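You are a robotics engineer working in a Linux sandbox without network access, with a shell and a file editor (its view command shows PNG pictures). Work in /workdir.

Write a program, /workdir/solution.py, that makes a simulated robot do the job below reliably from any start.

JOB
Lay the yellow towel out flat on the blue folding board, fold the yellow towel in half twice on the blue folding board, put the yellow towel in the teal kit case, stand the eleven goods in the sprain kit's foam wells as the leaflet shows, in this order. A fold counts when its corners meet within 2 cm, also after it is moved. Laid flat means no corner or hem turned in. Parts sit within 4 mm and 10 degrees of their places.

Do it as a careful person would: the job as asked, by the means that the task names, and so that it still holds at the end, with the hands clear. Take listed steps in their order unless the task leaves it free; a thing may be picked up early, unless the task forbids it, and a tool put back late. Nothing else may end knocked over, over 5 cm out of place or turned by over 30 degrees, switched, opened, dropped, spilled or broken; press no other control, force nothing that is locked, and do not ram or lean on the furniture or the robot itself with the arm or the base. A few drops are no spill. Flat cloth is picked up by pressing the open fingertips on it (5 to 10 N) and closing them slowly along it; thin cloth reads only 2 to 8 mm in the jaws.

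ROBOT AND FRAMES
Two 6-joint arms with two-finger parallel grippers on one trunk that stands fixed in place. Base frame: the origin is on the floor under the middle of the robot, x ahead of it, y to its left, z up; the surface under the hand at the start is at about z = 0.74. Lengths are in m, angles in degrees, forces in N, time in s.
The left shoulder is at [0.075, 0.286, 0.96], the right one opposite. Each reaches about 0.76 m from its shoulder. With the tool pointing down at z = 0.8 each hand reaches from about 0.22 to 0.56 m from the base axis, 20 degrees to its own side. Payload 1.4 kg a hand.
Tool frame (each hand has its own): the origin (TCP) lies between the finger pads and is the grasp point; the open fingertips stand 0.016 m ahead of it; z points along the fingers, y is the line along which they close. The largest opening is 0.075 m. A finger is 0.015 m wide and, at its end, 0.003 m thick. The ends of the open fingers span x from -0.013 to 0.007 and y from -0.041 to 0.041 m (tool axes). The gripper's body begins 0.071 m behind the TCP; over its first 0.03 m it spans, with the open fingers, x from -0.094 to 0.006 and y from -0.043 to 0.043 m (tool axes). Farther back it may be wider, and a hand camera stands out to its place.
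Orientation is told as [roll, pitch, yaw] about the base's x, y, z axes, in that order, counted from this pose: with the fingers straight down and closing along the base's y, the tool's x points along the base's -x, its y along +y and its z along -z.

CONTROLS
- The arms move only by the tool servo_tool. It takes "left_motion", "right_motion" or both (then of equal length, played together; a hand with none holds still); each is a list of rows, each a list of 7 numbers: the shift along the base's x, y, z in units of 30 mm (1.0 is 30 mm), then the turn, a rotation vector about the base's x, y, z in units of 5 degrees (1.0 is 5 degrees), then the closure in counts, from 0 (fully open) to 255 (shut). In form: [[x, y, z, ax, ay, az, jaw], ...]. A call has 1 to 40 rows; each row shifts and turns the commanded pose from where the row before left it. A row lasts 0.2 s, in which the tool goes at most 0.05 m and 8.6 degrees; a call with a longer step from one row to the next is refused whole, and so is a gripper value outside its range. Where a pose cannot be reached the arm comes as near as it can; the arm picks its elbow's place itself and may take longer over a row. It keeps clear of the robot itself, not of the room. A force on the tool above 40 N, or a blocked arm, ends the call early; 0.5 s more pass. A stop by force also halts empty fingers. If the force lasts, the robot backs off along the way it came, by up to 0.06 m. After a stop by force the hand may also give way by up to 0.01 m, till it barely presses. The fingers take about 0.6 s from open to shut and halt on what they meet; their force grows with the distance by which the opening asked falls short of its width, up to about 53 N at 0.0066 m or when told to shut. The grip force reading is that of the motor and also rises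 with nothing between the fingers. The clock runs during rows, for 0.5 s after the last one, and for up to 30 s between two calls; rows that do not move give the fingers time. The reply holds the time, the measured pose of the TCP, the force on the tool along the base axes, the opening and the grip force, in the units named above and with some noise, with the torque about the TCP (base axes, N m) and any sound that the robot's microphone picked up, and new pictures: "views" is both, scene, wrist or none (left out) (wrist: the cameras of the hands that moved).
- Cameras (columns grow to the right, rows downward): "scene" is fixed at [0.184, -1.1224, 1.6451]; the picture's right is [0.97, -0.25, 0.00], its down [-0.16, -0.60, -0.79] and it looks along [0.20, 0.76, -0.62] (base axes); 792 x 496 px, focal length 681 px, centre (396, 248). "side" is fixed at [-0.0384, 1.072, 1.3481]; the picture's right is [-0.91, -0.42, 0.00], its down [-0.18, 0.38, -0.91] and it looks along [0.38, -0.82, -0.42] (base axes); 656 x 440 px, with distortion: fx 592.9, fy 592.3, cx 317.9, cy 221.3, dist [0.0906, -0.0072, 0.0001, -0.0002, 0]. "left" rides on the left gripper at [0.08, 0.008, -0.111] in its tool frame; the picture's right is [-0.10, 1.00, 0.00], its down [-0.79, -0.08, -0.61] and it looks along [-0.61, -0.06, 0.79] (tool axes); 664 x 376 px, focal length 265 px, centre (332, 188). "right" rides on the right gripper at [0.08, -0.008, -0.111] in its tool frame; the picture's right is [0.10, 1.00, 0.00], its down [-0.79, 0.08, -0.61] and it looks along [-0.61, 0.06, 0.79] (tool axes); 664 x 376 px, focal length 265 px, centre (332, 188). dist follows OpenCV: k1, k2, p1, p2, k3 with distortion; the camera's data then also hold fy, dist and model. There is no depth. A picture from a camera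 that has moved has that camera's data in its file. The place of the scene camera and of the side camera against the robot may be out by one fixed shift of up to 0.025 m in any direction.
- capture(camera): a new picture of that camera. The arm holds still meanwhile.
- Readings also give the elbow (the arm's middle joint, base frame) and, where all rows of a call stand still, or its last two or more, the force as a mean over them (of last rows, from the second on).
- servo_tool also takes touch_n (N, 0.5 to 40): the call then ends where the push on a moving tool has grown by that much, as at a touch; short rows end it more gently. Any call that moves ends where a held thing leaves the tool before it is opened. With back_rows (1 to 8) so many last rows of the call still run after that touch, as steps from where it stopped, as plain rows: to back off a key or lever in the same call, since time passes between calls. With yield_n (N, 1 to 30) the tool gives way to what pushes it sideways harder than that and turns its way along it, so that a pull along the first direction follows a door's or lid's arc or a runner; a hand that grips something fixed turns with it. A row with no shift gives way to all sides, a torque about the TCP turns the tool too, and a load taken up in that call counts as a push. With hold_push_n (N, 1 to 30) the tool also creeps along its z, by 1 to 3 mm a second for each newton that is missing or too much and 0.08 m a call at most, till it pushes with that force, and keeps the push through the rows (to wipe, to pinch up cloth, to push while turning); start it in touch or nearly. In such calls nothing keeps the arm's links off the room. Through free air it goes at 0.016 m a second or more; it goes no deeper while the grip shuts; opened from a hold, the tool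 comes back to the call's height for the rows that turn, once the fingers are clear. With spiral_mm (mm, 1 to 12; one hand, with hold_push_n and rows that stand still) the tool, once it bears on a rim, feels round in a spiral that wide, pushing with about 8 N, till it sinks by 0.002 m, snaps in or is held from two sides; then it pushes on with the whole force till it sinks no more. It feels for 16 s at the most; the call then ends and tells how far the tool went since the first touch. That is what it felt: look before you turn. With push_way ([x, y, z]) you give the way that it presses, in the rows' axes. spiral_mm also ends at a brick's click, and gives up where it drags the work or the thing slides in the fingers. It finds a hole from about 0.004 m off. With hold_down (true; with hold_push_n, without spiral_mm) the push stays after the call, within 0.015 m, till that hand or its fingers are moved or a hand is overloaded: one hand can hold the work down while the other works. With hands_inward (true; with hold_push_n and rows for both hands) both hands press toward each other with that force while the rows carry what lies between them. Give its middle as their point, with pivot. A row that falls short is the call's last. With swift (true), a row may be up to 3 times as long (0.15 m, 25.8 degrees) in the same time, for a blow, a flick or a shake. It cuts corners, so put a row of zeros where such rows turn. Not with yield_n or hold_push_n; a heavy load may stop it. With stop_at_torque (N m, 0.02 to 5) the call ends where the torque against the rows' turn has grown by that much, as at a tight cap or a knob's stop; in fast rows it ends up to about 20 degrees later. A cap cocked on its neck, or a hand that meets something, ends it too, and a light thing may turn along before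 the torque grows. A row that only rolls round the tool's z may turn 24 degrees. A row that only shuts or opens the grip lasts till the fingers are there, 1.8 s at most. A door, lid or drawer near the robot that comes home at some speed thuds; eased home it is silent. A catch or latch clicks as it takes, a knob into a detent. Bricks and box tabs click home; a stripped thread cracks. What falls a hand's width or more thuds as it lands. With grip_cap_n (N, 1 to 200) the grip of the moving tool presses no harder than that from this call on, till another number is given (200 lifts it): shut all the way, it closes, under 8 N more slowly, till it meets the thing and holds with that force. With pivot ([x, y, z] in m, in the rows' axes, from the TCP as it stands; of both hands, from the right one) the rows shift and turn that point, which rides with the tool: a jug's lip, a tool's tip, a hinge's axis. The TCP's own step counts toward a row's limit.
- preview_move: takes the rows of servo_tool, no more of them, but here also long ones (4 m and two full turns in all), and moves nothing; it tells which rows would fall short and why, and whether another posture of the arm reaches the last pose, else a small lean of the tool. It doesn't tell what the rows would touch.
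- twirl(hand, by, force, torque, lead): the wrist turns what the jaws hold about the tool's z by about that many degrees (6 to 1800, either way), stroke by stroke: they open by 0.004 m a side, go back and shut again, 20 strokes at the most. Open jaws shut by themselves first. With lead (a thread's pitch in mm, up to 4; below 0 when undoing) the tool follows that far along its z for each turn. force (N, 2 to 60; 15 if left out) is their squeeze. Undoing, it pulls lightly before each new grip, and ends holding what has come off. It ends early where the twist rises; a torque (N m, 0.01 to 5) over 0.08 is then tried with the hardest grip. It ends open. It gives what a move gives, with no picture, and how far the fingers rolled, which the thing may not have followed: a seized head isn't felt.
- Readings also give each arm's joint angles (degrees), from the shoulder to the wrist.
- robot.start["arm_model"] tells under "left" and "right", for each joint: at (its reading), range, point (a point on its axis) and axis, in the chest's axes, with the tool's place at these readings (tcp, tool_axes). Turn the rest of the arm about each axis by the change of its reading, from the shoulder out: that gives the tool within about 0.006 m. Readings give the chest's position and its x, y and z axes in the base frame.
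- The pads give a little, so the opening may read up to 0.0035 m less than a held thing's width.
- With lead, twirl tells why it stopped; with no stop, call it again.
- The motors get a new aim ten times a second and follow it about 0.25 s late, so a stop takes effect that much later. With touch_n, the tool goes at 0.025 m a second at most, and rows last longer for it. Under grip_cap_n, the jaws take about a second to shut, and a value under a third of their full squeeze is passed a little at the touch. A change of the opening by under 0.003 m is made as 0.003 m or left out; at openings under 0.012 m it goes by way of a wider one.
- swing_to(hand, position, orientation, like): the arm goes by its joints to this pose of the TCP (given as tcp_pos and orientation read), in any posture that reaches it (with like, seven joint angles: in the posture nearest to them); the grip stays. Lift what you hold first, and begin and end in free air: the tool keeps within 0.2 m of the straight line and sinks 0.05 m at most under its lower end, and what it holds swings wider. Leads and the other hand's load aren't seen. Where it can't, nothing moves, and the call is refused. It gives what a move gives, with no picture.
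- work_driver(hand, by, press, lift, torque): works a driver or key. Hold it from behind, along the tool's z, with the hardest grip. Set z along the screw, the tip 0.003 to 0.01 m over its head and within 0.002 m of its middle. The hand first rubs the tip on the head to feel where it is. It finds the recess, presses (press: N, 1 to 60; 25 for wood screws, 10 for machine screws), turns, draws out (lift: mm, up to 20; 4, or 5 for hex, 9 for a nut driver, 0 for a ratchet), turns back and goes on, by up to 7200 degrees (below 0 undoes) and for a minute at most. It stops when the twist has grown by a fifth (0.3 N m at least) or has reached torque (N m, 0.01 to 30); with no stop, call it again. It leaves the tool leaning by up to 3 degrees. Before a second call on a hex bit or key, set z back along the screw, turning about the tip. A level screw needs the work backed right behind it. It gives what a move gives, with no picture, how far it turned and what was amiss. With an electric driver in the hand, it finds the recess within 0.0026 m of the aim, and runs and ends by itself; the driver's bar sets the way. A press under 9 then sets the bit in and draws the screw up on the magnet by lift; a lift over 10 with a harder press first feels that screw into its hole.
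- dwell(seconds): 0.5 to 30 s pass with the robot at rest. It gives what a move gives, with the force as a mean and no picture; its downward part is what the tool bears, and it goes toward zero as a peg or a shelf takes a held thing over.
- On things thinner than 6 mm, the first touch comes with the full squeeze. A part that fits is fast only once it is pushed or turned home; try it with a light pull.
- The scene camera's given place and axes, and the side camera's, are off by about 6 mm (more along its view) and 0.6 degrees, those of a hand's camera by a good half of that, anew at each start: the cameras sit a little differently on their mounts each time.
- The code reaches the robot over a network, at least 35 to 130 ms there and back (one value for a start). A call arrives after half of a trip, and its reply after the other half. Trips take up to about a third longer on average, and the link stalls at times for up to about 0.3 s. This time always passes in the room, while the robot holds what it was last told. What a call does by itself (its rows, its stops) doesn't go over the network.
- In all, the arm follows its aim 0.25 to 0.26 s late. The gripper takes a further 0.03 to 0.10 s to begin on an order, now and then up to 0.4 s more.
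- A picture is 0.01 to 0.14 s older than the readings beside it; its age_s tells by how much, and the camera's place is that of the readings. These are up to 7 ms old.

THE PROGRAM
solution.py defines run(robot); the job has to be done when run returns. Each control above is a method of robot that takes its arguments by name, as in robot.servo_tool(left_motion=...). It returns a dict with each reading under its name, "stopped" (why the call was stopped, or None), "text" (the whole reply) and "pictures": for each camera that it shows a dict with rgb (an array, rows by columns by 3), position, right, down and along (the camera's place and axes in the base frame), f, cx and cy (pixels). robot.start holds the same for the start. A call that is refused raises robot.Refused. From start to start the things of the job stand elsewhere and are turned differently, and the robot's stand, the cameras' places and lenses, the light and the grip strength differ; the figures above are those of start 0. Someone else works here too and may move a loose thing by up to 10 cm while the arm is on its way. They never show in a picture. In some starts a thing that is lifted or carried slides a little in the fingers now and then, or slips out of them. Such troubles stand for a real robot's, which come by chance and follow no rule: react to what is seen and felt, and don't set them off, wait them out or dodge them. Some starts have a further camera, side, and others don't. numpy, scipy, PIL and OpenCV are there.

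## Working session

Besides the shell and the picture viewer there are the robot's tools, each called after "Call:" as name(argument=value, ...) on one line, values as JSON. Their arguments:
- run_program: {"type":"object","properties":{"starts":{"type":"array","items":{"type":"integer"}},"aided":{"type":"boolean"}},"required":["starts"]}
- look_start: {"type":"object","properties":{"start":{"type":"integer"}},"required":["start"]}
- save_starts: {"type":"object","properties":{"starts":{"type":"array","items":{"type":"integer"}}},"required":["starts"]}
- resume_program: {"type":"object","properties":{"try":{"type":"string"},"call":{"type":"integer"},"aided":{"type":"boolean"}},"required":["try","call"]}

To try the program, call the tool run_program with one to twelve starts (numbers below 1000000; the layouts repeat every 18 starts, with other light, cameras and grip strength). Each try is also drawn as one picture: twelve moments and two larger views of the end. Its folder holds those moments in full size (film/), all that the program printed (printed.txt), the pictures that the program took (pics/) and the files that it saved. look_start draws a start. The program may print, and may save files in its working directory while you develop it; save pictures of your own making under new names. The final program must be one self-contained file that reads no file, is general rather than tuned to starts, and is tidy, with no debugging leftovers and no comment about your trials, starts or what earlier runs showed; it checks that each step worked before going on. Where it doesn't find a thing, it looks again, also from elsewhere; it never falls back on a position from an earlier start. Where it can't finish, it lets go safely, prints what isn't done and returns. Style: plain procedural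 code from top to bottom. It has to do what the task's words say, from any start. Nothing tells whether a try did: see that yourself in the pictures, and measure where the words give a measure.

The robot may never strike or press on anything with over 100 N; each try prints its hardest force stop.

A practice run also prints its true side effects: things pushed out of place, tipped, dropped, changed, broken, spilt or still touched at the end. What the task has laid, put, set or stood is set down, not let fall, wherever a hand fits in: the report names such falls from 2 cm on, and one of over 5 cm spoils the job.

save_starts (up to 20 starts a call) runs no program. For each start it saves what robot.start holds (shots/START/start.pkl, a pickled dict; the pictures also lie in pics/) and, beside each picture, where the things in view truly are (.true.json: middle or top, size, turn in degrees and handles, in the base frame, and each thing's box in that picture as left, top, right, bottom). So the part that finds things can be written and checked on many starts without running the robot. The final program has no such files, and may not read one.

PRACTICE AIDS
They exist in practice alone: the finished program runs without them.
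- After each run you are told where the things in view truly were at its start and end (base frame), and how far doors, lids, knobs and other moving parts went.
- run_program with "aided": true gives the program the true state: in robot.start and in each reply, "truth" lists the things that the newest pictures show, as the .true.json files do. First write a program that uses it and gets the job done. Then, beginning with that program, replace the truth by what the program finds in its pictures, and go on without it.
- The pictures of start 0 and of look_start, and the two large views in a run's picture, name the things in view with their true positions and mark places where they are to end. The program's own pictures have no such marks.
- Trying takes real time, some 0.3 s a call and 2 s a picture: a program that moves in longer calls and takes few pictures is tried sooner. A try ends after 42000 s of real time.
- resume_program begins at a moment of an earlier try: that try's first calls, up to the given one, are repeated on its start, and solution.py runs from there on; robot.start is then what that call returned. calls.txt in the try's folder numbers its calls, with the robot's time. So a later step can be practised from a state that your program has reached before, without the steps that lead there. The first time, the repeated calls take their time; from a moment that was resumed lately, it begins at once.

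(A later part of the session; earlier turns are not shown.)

```bash
cd /workdir; ls; wc -l src/*.py
```

```text
__pycache__
brief.py
calls.py
carrydev.py
dev.py
devlib.py
fake.py
gl.py
gooddev.py
harness.py
joints.py
lib.py
maps.py
offline.py
pics
runs
shots
solution.py
src
start0
tb.py
tile.py
tmp
towdev.py
viz.py
   262 src/a_core.py
   452 src/b_sight.py
   351 src/c_move.py
   141 src/d_cloth_sight.py
   425 src/e_towel.py
   262 src/f_goods_sight.py
   441 src/g_goods.py
    28 src/h_run.py
  2362 total
```

```bash
cd /workdir; cat src/a_core.py src/c_move.py
```

```text
"""Flatten and fold the towel, put it in the sprain kit's case, and stand the goods in their wells.

Lengths are in metres and angles in radians. A pose is a pair (position, rotation matrix) in the base frame.
"""
from contextlib import suppress
from functools import cache
from types import SimpleNamespace

import cv2
import numpy as np
from scipy import ndimage
from scipy.optimize import least_squares
from scipy.spatial.transform import Rotation

DEG = np.pi / 180
UP = np.array([0.0, 0.0, 1.0])
HANDS = ("left", "right")
SIDE = {"left": 1, "right": -1}
OTHER = {"left": "right", "right": "left"}

# The arms and their hands.
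SHOULDER_UP = 0.0409
SHOULDER = np.array([0.02, 0.0, 0.0])
UPPER_ARM = np.array([0.0, 0.0, 0.264])
FOREARM = np.array([0.245, 0.0, 0.06])
WRIST = np.array([0.074, 0.0, 0.0])
HAND = np.array([0.1663, 0.0, -0.044])
STRAIGHT = -np.arctan2(FOREARM[0], FOREARM[2])
TOOL_AXES = np.array([[0.0, 0.0, 1.0], [0.0, 1.0, 0.0], [-1.0, 0.0, 0.0]])
POINTING_DOWN = np.diag([-1.0, 1.0, -1.0])
FINGERTIPS = np.array([0.004, 0.0, 0.016])
OPEN = 0.075
JOINT_FRICTION = np.array([0.3, 1.7, 1.05, 1.35, 1.05, 1.15]) * DEG
STIFFNESS = np.array([80, 80, 80, 20, 20, 20])
BEAM_MIDDLE, BEAM_HALF = np.array([0.04, 0.0, 0.82]), np.array([0.122, 0.435, 0.034])
HOME = np.array([0, 15, 0, 72, 0, 0]) * DEG

# The table, the board and the case. The case's x runs from the towel's bay to the foam.
TABLE_Z = 0.74
BOARD_HALF, BOARD_Z = np.array([0.1883, 0.2083]), 0.746
CASE_HALF, RIM_Z, FOAM_Z, FLOOR_Z = np.array([0.168, 0.110]), 0.763, 0.7575, 0.744
BAY_MIDDLE, BAY_HALF = np.array([-0.0625, 0.0]), np.array([0.102, 0.106])
WELL_PLAY = 0.001

# Half the width (and half the depth, for the box) and the height of each kind of goods.
GOODS = {
    "bandage": (0.021, 0.050),
    "jar": (0.0195, 0.041),
    "can": (0.0175, 0.090),
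    "roll": (0.021, 0.025),
    "box": (0.011, 0.055),
    "vial": (0.008, 0.052),
}
BOX_HALF = np.array([0.020, 0.011])

# The leaflet's plan, in its order: which kind goes where in the case.
WELLS = [
    ("bandage", (0.135, 0.0795)), ("bandage", (0.135, 0.0265)),
    ("jar", (0.135, -0.0787)), ("can", (0.135, -0.0265)),
    ("roll", (0.076, 0.0795)), ("roll", (0.076, 0.0265)),
    ("box", (0.076, -0.0177)),
    ("vial", (0.0911, -0.0568)), ("vial", (0.0911, -0.0878)),
    ("vial", (0.0611, -0.0568)), ("vial", (0.0611, -0.0878)),
]

S = SimpleNamespace()


class Stuck(Exception):
    """A step cannot be finished."""


class Missed(Exception):
    """A grip did not take, or did not hold."""


# ---------------------------------------------------------------------------------------------- geometry

def rotation(axis, angle):
    """Rotation matrices about the x, y or z axis."""
    i, j = (axis + 1) % 3, (axis + 2) % 3
    m = np.zeros(np.shape(angle) + (3, 3))
    m[..., axis, axis] = 1
    m[..., i, i] = m[..., j, j] = np.cos(angle)
    m[..., j, i] = np.sin(angle)
    m[..., i, j] = -m[..., j, i]
    return m


def rot_x(a):
    return rotation(0, a)


def rot_y(a):
    return rotation(1, a)


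def rot_z(a):
    return rotation(2, a)


def turned(axes, v):
    return (axes @ np.asarray(v, float)[..., None])[..., 0]


def stack(*parts):
    return np.stack(np.broadcast_arrays(*parts), -1)


def combinations(*options):
    return [grid.ravel() for grid in np.meshgrid(*options, indexing="ij")]


def turn_of(vector):
    return cv2.Rodrigues(np.asarray(vector, float))[0]


def vector_of(turn):
    return Rotation.from_matrix(turn).as_rotvec()


def wrap(a, period=2 * np.pi):
    return (a + period / 2) % period - period / 2


def norm(v):
    return np.linalg.norm(v, axis=-1)


def unit(v):
    return v / (norm(v)[..., None] + 1e-12)


def heading_of(v):
    return np.arctan2(v[..., 1], v[..., 0])


def direction(a):
    return np.stack([np.cos(a), np.sin(a)], -1)


def at_height(xy, z):
    xy = np.asarray(xy, float)[..., :2]
    return np.concatenate([xy, np.broadcast_to(z, xy.shape[:-1])[..., None]], -1)


def from_frame(frame, xy):
    """Points given in a level frame (x, y, yaw), in the base frame."""
    return np.asarray(xy)[..., :2] @ rot_z(frame[2])[:2, :2].T + frame[:2]


def to_frame(frame, xy):
    return (np.asarray(xy)[..., :2] - frame[:2]) @ rot_z(frame[2])[:2, :2]


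def outside_box(xy, half):
    """Signed distance from a centred rectangle or box."""
    d = np.abs(xy) - half
    return norm(np.maximum(d, 0)) + np.minimum(d.max(-1), 0)


def attitude(heading, tilt):
    """Tool axes that close on a level line across `heading`, the fingers leaning that way by `tilt`."""
    return rot_z(heading) @ rot_y(-tilt) @ POINTING_DOWN


def blend(a, b, share):
    return a[0] + (b[0] - a[0]) * share, turn_of(vector_of(b[1] @ a[1].T) * share) @ a[1]


# -------------------------------------------------------------------------------------------- kinematics

def arm_points(hand, q):
    """The elbow, the two wrist joints and the TCP, with the tool's axes, for one set of joint angles or many."""
    swing, pitches = rot_z(q[..., 0]), np.cumsum(q[..., 1:4], -1)
    upper, fore, wrist = (swing @ rot_y(pitches[..., i]) for i in range(3))
    tool = wrist @ rot_z(q[..., 4]) @ rot_x(q[..., 5])
    elbow = S.base[hand] + swing @ SHOULDER + upper @ UPPER_ARM
    joint = elbow + fore @ FOREARM
    centre = joint + wrist @ WRIST
    return elbow, joint, centre, centre + tool @ HAND, tool @ TOOL_AXES


def forward(hand, q):
    return arm_points(hand, q)[3:]


def inverse(hand, pose):
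    """The joint angles for one pose or many; the elbow comes out straight where it is too far."""
    tool = pose[1] @ TOOL_AXES.T
    centre = pose[0] - S.base[hand] - tool @ HAND
    swing = heading_of(centre)
    m = rot_z(-swing) @ tool
    pitch, yaw = np.arctan2(-m[..., 2, 0], m[..., 0, 0]), np.arcsin(np.clip(m[..., 1, 0], -1, 1))
    roll = np.arctan2(-m[..., 1, 2], m[..., 1, 1])
    out = norm(centre[..., :2]) - SHOULDER[0] - WRIST[0] * np.cos(pitch)
    up = centre[..., 2] + WRIST[0] * np.sin(pitch)
    a, b = norm(UPPER_ARM), norm(FOREARM)
    bend = np.arccos(np.clip((out ** 2 + up ** 2 - a ** 2 - b ** 2) / (2 * a * b), -1, 1))
    shoulder = np.arctan2(out, up) - np.arctan2(b * np.sin(bend), a + b * np.cos(bend))
    elbow = bend + STRAIGHT
    return stack(swing, shoulder, elbow, pitch - shoulder - elbow, yaw, roll)


def jacobian(hand, q):
    places = forward(hand, q + np.vstack([np.zeros(6), 1e-6 * np.eye(6)]))[0]
    return (places[1:] - places[0]).T / 1e-6


def joints_for(hand, pose):
    """The motor angles that put the real tool at a pose."""
    part = S.x[PART[hand]]
    q = inverse(hand, (pose[0] - part[SHIFT], pose[1]))
    return q - joint_errors(part, q, S.play[hand]) - S.slack[hand]


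def turns_for(hand, shift):
    """How the joints turn for each metre that the tool shifts along a vector."""
    tcp, axes = forward(hand, S.q[hand])
    return (inverse(hand, (tcp + 0.01 * shift, axes)) - S.q[hand]) / 0.01


def room_of(hand, q):
    """How far the joints stay from their ends and the elbow from being stretched."""
    low, high = S.limits[hand]
    return np.minimum(np.minimum(q - low, high - q).min(-1), 0.36 * (q[..., 2] - STRAIGHT - 11 * DEG))


def tool_pose(hand):
    return real_pose(hand, S.x[PART[hand]], S.q[hand], S.play[hand], S.slack[hand])


def bearing(hand, xy):
    return heading_of(np.asarray(xy)[..., :2] - S.base[hand][:2])


def opening(hand):
    return S.reply[hand + "_gripper_width"]


def read_pose(reply, hand):
    turn = Rotation.from_euler("xyz", reply[hand + "_orientation"], degrees=True).as_matrix()
    return np.array(reply[hand + "_tcp_pos"]), turn @ POINTING_DOWN


def take_readings(reply):
    S.reply = reply
    S.q = {hand: inverse(hand, read_pose(reply, hand)) for hand in HANDS}


def set_up(robot):
    S.__dict__.clear()
    S.robot, S.base, S.limits, S.play, S.jaw, S.aim, S.friction, S.doubt = robot, {}, {}, {}, {}, {}, {}, {}
    for hand in HANDS:
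        model = robot.start["arm_model"][hand]
        S.base[hand] = np.round(robot.start["chest position"], 3) + model["point"][0] + SHOULDER_UP * UP
        ends = (np.delete(model["range"], 2, 0).T - [0, 0, 90, 0, 90, 0]) * DEG
        S.limits[hand] = np.sort(ends * [-SIDE[hand], 1, 1, 1, SIDE[hand], -SIDE[hand]], 0)
        S.play[hand], S.jaw[hand], S.aim[hand] = np.zeros(6), OPEN, read_pose(robot.start, hand)
        S.friction[hand] = JOINT_FRICTION.copy()
        S.doubt[hand] = np.eye(2) * (0.2 * JOINT_FRICTION[:, None, None]) ** 2
    take_readings(robot.start)


# ------------------------------------------------------------------------------------------------ motion
# The joints stick, so each one is aimed ahead of its goal by its friction. A small filter for each joint
# keeps track of that friction and of where the motors are aimed.

def jaw_count(width):
    return float(np.clip(255 * (1 - width / OPEN), 0, 255))


def rows_for(hand, path, widths, push):
    """Rows that lead the motors along a path of joint angles, and how far each joint last turns one way."""
    q, friction, rows, run = S.q[hand], S.friction[hand], [], np.zeros(6)
    give = push @ jacobian(hand, q) / STIFFNESS
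    play = np.clip((inverse(hand, S.aim[hand]) - q) / friction, -1, 1)
    beyond = inverse(hand, S.aim[hand]) - q - play * friction
    for goal, width in zip(path, widths):
        play = np.clip(play + (goal - q) / (0.06 * DEG), -1, 1)
        run = np.where(run * (goal - q) >= 0, run, 0) + goal - q
        beyond = np.where(goal == q, beyond, give)
        q, last, S.aim[hand] = goal, S.aim[hand], forward(hand, goal + friction * play + beyond)
        turn = vector_of(S.aim[hand][1] @ last[1].T)
        rows.append([*(S.aim[hand][0] - last[0]) / 0.03, *turn / (5 * DEG), jaw_count(width)])
    return np.array(rows), run


def learn_friction(hand, run, travel):
    aim, ways = inverse(hand, S.aim[hand]), np.sign(run)
    for j in np.flatnonzero(np.abs(run) > 0.3 * DEG):
        change = min(travel[j] / (15 * DEG), 1) + 0.05
        doubt = S.doubt[hand][j] + np.diag([1, 0.2]) * change * (0.2 * JOINT_FRICTION[j]) ** 2
        slope = np.array([1, ways[j]])
        gain = doubt @ slope / (slope @ doubt @ slope + (0.04 * DEG + 0.07 * JOINT_FRICTION[j]) ** 2)
        surprise = aim[j] - S.q[hand][j] - ways[j] * S.friction[hand][j]
        change = np.clip(gain[1] * surprise, -0.15 * JOINT_FRICTION[j], 0.15 * JOINT_FRICTION[j])
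        S.friction[hand][j] = np.clip(S.friction[hand][j] + change, 0.5 * JOINT_FRICTION[j], 1.5 * JOINT_FRICTION[j])
        S.doubt[hand][j] = doubt - np.outer(gain, slope @ doubt)
        aim[j] -= gain[0] * surprise
    S.aim[hand] = forward(hand, aim)


def split_rows(rows):
    """The same motion, with every row that is too long for one step cut into parts."""
    sizes = np.max([np.maximum(norm(r[:, :3]) / 1.6, norm(r[:, 3:6]) / 1.65) for r in rows.values()], 0)
    parts = np.maximum(np.ceil(sizes), 1).astype(int)
    return {hand: np.repeat(r / np.c_[np.tile(parts[:, None], 6), np.ones(len(r))], parts, 0)
            for hand, r in rows.items()}


def send(rows, **options):
    """Play rows for one hand or both; tells whether they ran to their end."""
    rows = split_rows(rows)
    for first in range(0, len(next(iter(rows.values()))), 40):
        motions = {hand + "_motion": r[first:first + 40].tolist() for hand, r in rows.items()}
        take_readings(S.robot.servo_tool(**motions, **options))
        if S.reply["stopped"] or "out of reach" in S.reply["text"]:
            return False
    return True


def follow(paths, widths=None, free=True, pushes=None, **options):
    """Move one hand or both along paths of joint angles, with the openings and pushes that go with them."""
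    rows, runs, before = {}, {}, S.q
    for hand, path in paths.items():
        width = np.broadcast_to((widths or {}).get(hand, S.jaw[hand]), len(path))
        rows[hand], runs[hand] = rows_for(hand, path, width, pushes[hand] if pushes else np.zeros(3))
        S.jaw[hand] = width[-1]
    done = send(rows, **options)
    for hand, run in runs.items():
        S.play[hand] = np.where(np.abs(run) > 0.3 * DEG, np.sign(run), S.play[hand])
        if not done:
            S.aim[hand] = forward(hand, S.q[hand] + (0 if S.reply["stopped"] else S.friction[hand] * S.play[hand]))
        if not done or "hold_push_n" in options:
            S.doubt[hand][:, 0, 0] += (2 * DEG) ** 2
        elif free and not pushes:
            learn_friction(hand, run, np.abs(S.q[hand] - before[hand]))
    return done


def pursue(paths, widths=None, **options):
    """Follow paths to their ends, going on where an arm only lags, and swerving where it comes too near the robot."""
    paths = {hand: np.array(path) for hand, path in paths.items()}
    widths = {hand: np.broadcast_to((widths or {}).get(hand, S.jaw[hand]), len(path)) for hand, path in paths.items()}
    for _ in range(5):
        if follow(paths, widths, **options):
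            return True
        stop = S.reply["stopped"]
        if stop and "blocked" not in stop and "left the tool" not in stop:
            break
        if any(S.jaw[hand] == 0 and opening(hand) < 0.001 for hand in paths):
            break
        reached = sum(norm(path - S.q[hand]) for hand, path in paths.items()).argmin() + (not stop)
        if not stop and all(norm(forward(hand, path[-1])[0] - forward(hand, S.q[hand])[0]) < 0.02
                            for hand, path in paths.items()):
            return True
        for hand, path in paths.items():
            paths[hand], widths[hand] = path[min(reached, len(path) - 1):], widths[hand][min(reached, len(path) - 1):]
            if "robot's body" in S.reply["text"]:
                fading = np.maximum(1 - np.arange(len(paths[hand])) / 8, 0)[:, None]
                paths[hand] = paths[hand] + fading * (np.linalg.pinv(jacobian(hand, S.q[hand])) @ [0.012, 0, 0])
    return False


def shares_of(length, stride, ease):
    """How far along a way each row ends; the last rows get shorter when easing out."""
    last = [step for step in (0.002, 0.006, 0.015) if ease and step < stride]
    while sum(last) >= length and last:
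        last.pop()
    count = int(np.ceil((length - sum(last)) / stride + 1e-9))
    return np.cumsum([(length - sum(last)) / count + 1e-9] * count + last[::-1]) / (length + 1e-9 * count)


def way_between(hand, a, b):
    """The length of a move, in which turns of the tool and of the joints count as well."""
    turns = np.abs(joints_for(hand, b) - joints_for(hand, a)) * [0.3, 0.4, 0.35, 0.3, 0.3, 0.3]
    return max(norm(b[0] - a[0]), 0.3 * norm(vector_of(b[1] @ a[1].T)), turns.max())


def paths_through(plans, stride):
    """Joint paths for one hand or both in straight lines through their poses, `stride` at most in each row."""
    now = {hand: tool_pose(hand) for hand in plans}
    paths = {hand: [] for hand in plans}
    legs = list(zip(*plans.values()))
    for poses, leg_stride in zip(legs, np.broadcast_to(stride, len(legs))):
        length = max(way_between(hand, now[hand], pose) for hand, pose in zip(plans, poses))
        for hand, pose in zip(plans, poses):
            shares = shares_of(length, leg_stride, poses is legs[-1])
            paths[hand] += [joints_for(hand, blend(now[hand], pose, share)) for share in shares]
            now[hand] = pose
    return paths


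def glide(plans, stride=0.03, widths=None, **options):
    return follow(paths_through(plans, stride), widths, **options)


def settle(poses, within):
    """Aim again for as long as the hands stand too far beside their poses."""
    for _ in range(3):
        off = {hand: [pose] for hand, pose in poses.items() if norm((pose[0] - tool_pose(hand)[0])[:2]) > within}
        if not off or not glide(off, 0.01):
            break


def swing(poses, widths=None):
    """Move one hand or both through free air, each joint evenly."""
    length = max(way_between(hand, tool_pose(hand), pose) for hand, pose in poses.items())
    shares = shares_of(length, 0.04, True)[:, None]
    return follow({hand: S.q[hand] + (joints_for(hand, pose) - S.q[hand]) * shares
                   for hand, pose in poses.items()}, widths)


def work_jaws(widths, **options):
    """Change the openings row by row while the hands stay where they are."""
    return follow({hand: [S.q[hand]] * len(widths[hand]) for hand in widths}, widths, **options)


def bear_down(hands, force):
    """Aim the motors so that the hands press straight down on what they touch, without sliding."""
    rows = {}
    for hand in hands:
        give = -force * jacobian(hand, S.q[hand])[2] / STIFFNESS + S.friction[hand] * np.eye(6)[1]
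        last, S.aim[hand] = S.aim[hand], forward(hand, S.q[hand] + give)
        step = np.r_[(S.aim[hand][0] - last[0]) / 0.03, vector_of(S.aim[hand][1] @ last[1].T) / (5 * DEG)]
        rows[hand] = np.tile(np.r_[step / 3, jaw_count(S.jaw[hand])], (3, 1))
    send(rows)


def shifted(pose, shift):
    return pose[0] + shift, pose[1]


def look(camera):
    picture = S.robot.capture(camera=camera)["pictures"][camera]
    if camera in HANDS:
        tcp, axes = read_pose(S.reply, camera)
        place, turn = S.mount[camera]
        S.mount[camera] = place + np.clip(axes.T @ (picture["position"] - tcp) - place, -7e-4, 7e-4) / 5, turn
    view = make_view(camera, picture)
    locate(view)
    if camera in HANDS:
        S.slack[camera] = view.slack[:6]
    return view


# ---------------------------------------------------------------------------------------- choosing poses

def strain_of(hand, q):
    """A cost for postures near the joints' ends or with a stretched elbow."""
    room = room_of(hand, q)
    return np.where(room > 1.5 * DEG, np.maximum(1 - room / (14 * DEG), 0) ** 2, np.inf)


def leaning(heading, toward, tilt, roll=0.0):
    """Tool axes that close across `heading`, rolled about it, with the fingers leaning toward another heading."""
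    return rot_z(toward) @ rot_y(-tilt) @ rot_z(heading - toward) @ rot_x(roll) @ POINTING_DOWN


def hand_corners(hand, width):
    """Points that bound a hand and its camera, in the tool's axes, without the fingertips."""
    finger = np.vstack([(FINGER[:8] + FINGER[4:12]) / 2, FINGER[4:]]) + [0, width / 2, 0]
    camera = S.mount[hand][0] + stack(*combinations(*[(-0.012, 0.012)] * 3))
    return np.vstack([finger, finger * [1, -1, 1], PALM, camera])


def furniture_gap(points):
    """The free distance from points down to the board or the case's rim, and ahead to the leaflet."""
    local = to_frame(S.x[CASE], points)
    over_case = (outside_box(local, CASE_HALF) < 0.008) & (outside_box(local - BAY_MIDDLE, BAY_HALF) > -0.006)
    ahead = S.x[BOARD][0] + BOARD_HALF[0] + 0.02 + 0.35 * (points[..., 2] - TABLE_Z) - points[..., 0]
    return np.minimum(points[..., 2] - np.where(over_case, RIM_Z, BOARD_Z), ahead).min(-1)


def easiest(hand, tip, axes, cost, width, other=None):
    """The easiest of these tool axes for having the fingertips at a point; gives the pose and its cost."""
    places = np.broadcast_to(tip - axes @ FINGERTIPS, axes.shape[:-1])
    q = joints_for(hand, (places, axes))
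    cost = cost + 2 * strain_of(hand, q)
    best = np.argsort(cost)[:600]
    corners = places[best, None] + hand_corners(hand, width) @ axes[best].transpose(0, 2, 1)
    if other is not None:
        gap = arm_gap(hand, q[best], other)
        cost[best] += np.where(gap > -0.04, np.minimum(gap / 0.03, 0) ** 2, np.inf)
    cost[best[(furniture_gap(corners) < 0.003) | (body_gap(hand, q[best]) < 0)]] = np.inf
    best = best[cost[best].argmin()]
    return (places[best], axes[best]), cost[best]


def pose_for_tip(hand, tip, heading, roll=0.0, tilt=10 * DEG):
    """The easiest pose with the fingertips at a point, closing about across a heading, and its cost."""
    turns, leans, tilts = combinations(np.arange(-90, 91, 10) * DEG, np.array([-25, 0, 25]) * DEG,
                                       np.arange(-45, 88, 3) * DEG)
    axes = leaning(heading + turns, bearing(hand, tip) + leans, tilts, roll)
    return easiest(hand, tip, axes, turns ** 2 + 0.3 * leans ** 2 + 0.7 * (tilts - tilt) ** 2, 0.03)


def tip_of(hand):
    tcp, axes = tool_pose(hand)
    return tcp + axes @ FINGERTIPS


def heading_now(hand):
    return heading_of(tool_pose(hand)[1][:, 1]) - np.pi / 2


def roll_now(hand):
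    return np.arcsin(tool_pose(hand)[1][2, 1])


def sight_error(camera, points):
    """About how far off points on the table come out when seen from a camera's place."""
    sight = camera - points
    steep = np.maximum(sight[..., 2] / norm(sight), 0.05)
    return np.hypot(0.0045 * norm(sight), 0.004 * np.sqrt(1 - steep ** 2)) / steep


def viewpoint(hand, points, lowest, tried=()):
    """A pose from which a hand's camera sees as many of the points as it can, closely and steeply."""
    middle = (points.min(0) + points.max(0)) / 2
    turns, tilts, distances, columns, rows = combinations(
        np.arange(-90, 91, 22.5) * DEG, np.arange(-24, 66, 8) * DEG, np.geomspace(0.17, 0.6, 9),
        [-0.6, 0, 0.6], [-0.45, -0.2])
    axes = attitude(bearing(hand, middle) + turns, tilts)
    place, turn = camera_mount(hand, S.x)
    cameras = middle - turned(axes @ turn, unit(stack(columns, rows, 1))) * distances[:, None]
    places = cameras - axes @ place
    q = joints_for(hand, (places, axes))
    fit = np.isfinite(strain_of(hand, q)) & (np.minimum(places[:, 2], cameras[:, 2] - 0.02) > lowest)
    fit &= (body_gap(hand, q) > 0.02) & (arm_gap(hand, q, S.q[OTHER[hand]]) > 0)
    fit &= np.all([norm(places - place) > 0.04 for place in tried], 0)
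    if not fit.any():
        raise Stuck("there is no place to look from")
    axes, places, cameras, q = axes[fit], places[fit], cameras[fit, None], q[fit]
    local = (points - cameras) @ axes @ turn
    uv = S.lens[hand][1] + S.lens[hand][0] * local[..., :2] / np.maximum(local[..., 2:], 1e-3)
    hidden = grow(hand_outline(hand, OPEN), 6).astype(np.float32)
    seen = in_sight(SimpleNamespace(centre=S.lens[hand][1], hidden=hidden), uv) & (uv[..., 1] > 10)
    seen &= ~behind_beam(cameras, points)
    errors = np.where(seen, np.minimum(sight_error(cameras, points), 0.009), 0.012).mean(1)
    best = (errors / 0.002 + strain_of(hand, q) + 0.15 * np.abs(q - S.q[hand]).max(1)).argmin()
    return places[best], axes[best]


def arm_balls(hand, q):
    """The centres of balls that roughly cover an arm: its forearm, its wrist, its hand and its camera."""
    elbow, joint, centre, tcp, axes = arm_points(hand, q)
    links = [elbow + (joint - elbow) * share for share in (0, 0.25, 0.5, 0.75, 1)] + [centre]
    parts = [(-0.044, 0, -0.115), (-0.044, 0, -0.06), (-0.01, 0.04, -0.015), (-0.01, -0.04, -0.015), S.mount[hand][0]]
    return np.stack(links + [tcp + axes @ part for part in parts], -2)


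def arm_gap(hand, q, other_q):
    """How much closer an arm in these postures may come to the other arm with room to spare."""
    radii = np.array([0.12, 0.12, 0.11, 0.1, 0.1, 0.1, 0.085, 0.085, 0.055, 0.055, 0.045])
    apart = norm(arm_balls(hand, q)[..., None, :] - arm_balls(OTHER[hand], other_q))
    return (apart - radii - radii[:, None]).min((-1, -2))


def body_gap(hand, q):
    """How much closer a hand in these postures may come to the robot's beam, post and shoulder."""
    centres, radii = arm_balls(hand, q)[..., 5:, :], np.array([0.06, 0.055, 0.068, 0.03, 0.03, 0.042])
    shoulder = centres - S.base[hand]
    shoulder[..., 2] = np.maximum(shoulder[..., 2] - 0.05, 0)
    gaps = [outside_box(centres - BEAM_MIDDLE, BEAM_HALF), norm(centres[..., :2]) - 0.05, norm(shoulder) - 0.056]
    return (np.min(gaps, 0) - radii).min(-1)


def rest_pose(hand):
    heading = 40 * DEG * SIDE[hand]
    return at_height(S.base[hand][:2] + 0.27 * direction(heading), 1.02), attitude(heading, 10 * DEG)


def travel(hand, pose, width=None):
    """Go to a pose through free air, first rising if the hand is low; tells whether it got there."""
    if tool_pose(hand)[0][2] < BOARD_Z + 0.08:
        glide({hand: [shifted(tool_pose(hand), (BOARD_Z + 0.11 - tool_pose(hand)[0][2]) * UP)]})
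    return swing({hand: pose}, None if width is None else {hand: width})


def park(hand):
    """Take a hand out of the way, moving the other one first if that hinders it."""
    if norm(tool_pose(hand)[0] - rest_pose(hand)[0]) > 0.03 and not travel(hand, rest_pose(hand), OPEN):
        for each in (OTHER[hand], hand):
            travel(each, rest_pose(each), OPEN)


def look_at(hand, points, lowest, tried):
    """A picture of some points from a place that has not been tried yet."""
    pose = viewpoint(hand, points, lowest, tried)
    tried.append(pose[0])
    travel(hand, pose, 0 if S.held else OPEN)
    return look(hand)


def patch(middle, half):
    return level_grid(middle, half, np.min(half) / 3).reshape(-1, 2)


def find_case(hand):
    """Make sure of the case's place with a hand's camera."""
    tried = []
    for _ in range(4):
        view = look_at(hand, at_height(from_frame(S.x[CASE], patch((0, 0), CASE_HALF + 0.02)), RIM_Z), 0.93, tried)
        if not view.case_seen:
            views = [view, look("scene")]
            S.x[CASE] = rough_place(views, CASE_HALF, FOAM_Z, "teal", S.x[CASE][2] + np.arange(-60, 61, 5) * DEG)
            S.cov[CASE, CASE] += np.diag([0.02, 0.02, 0.1]) ** 2
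            locate(view)
        if view.case_seen:
            return view
    raise Stuck("the case is not to be found")
```

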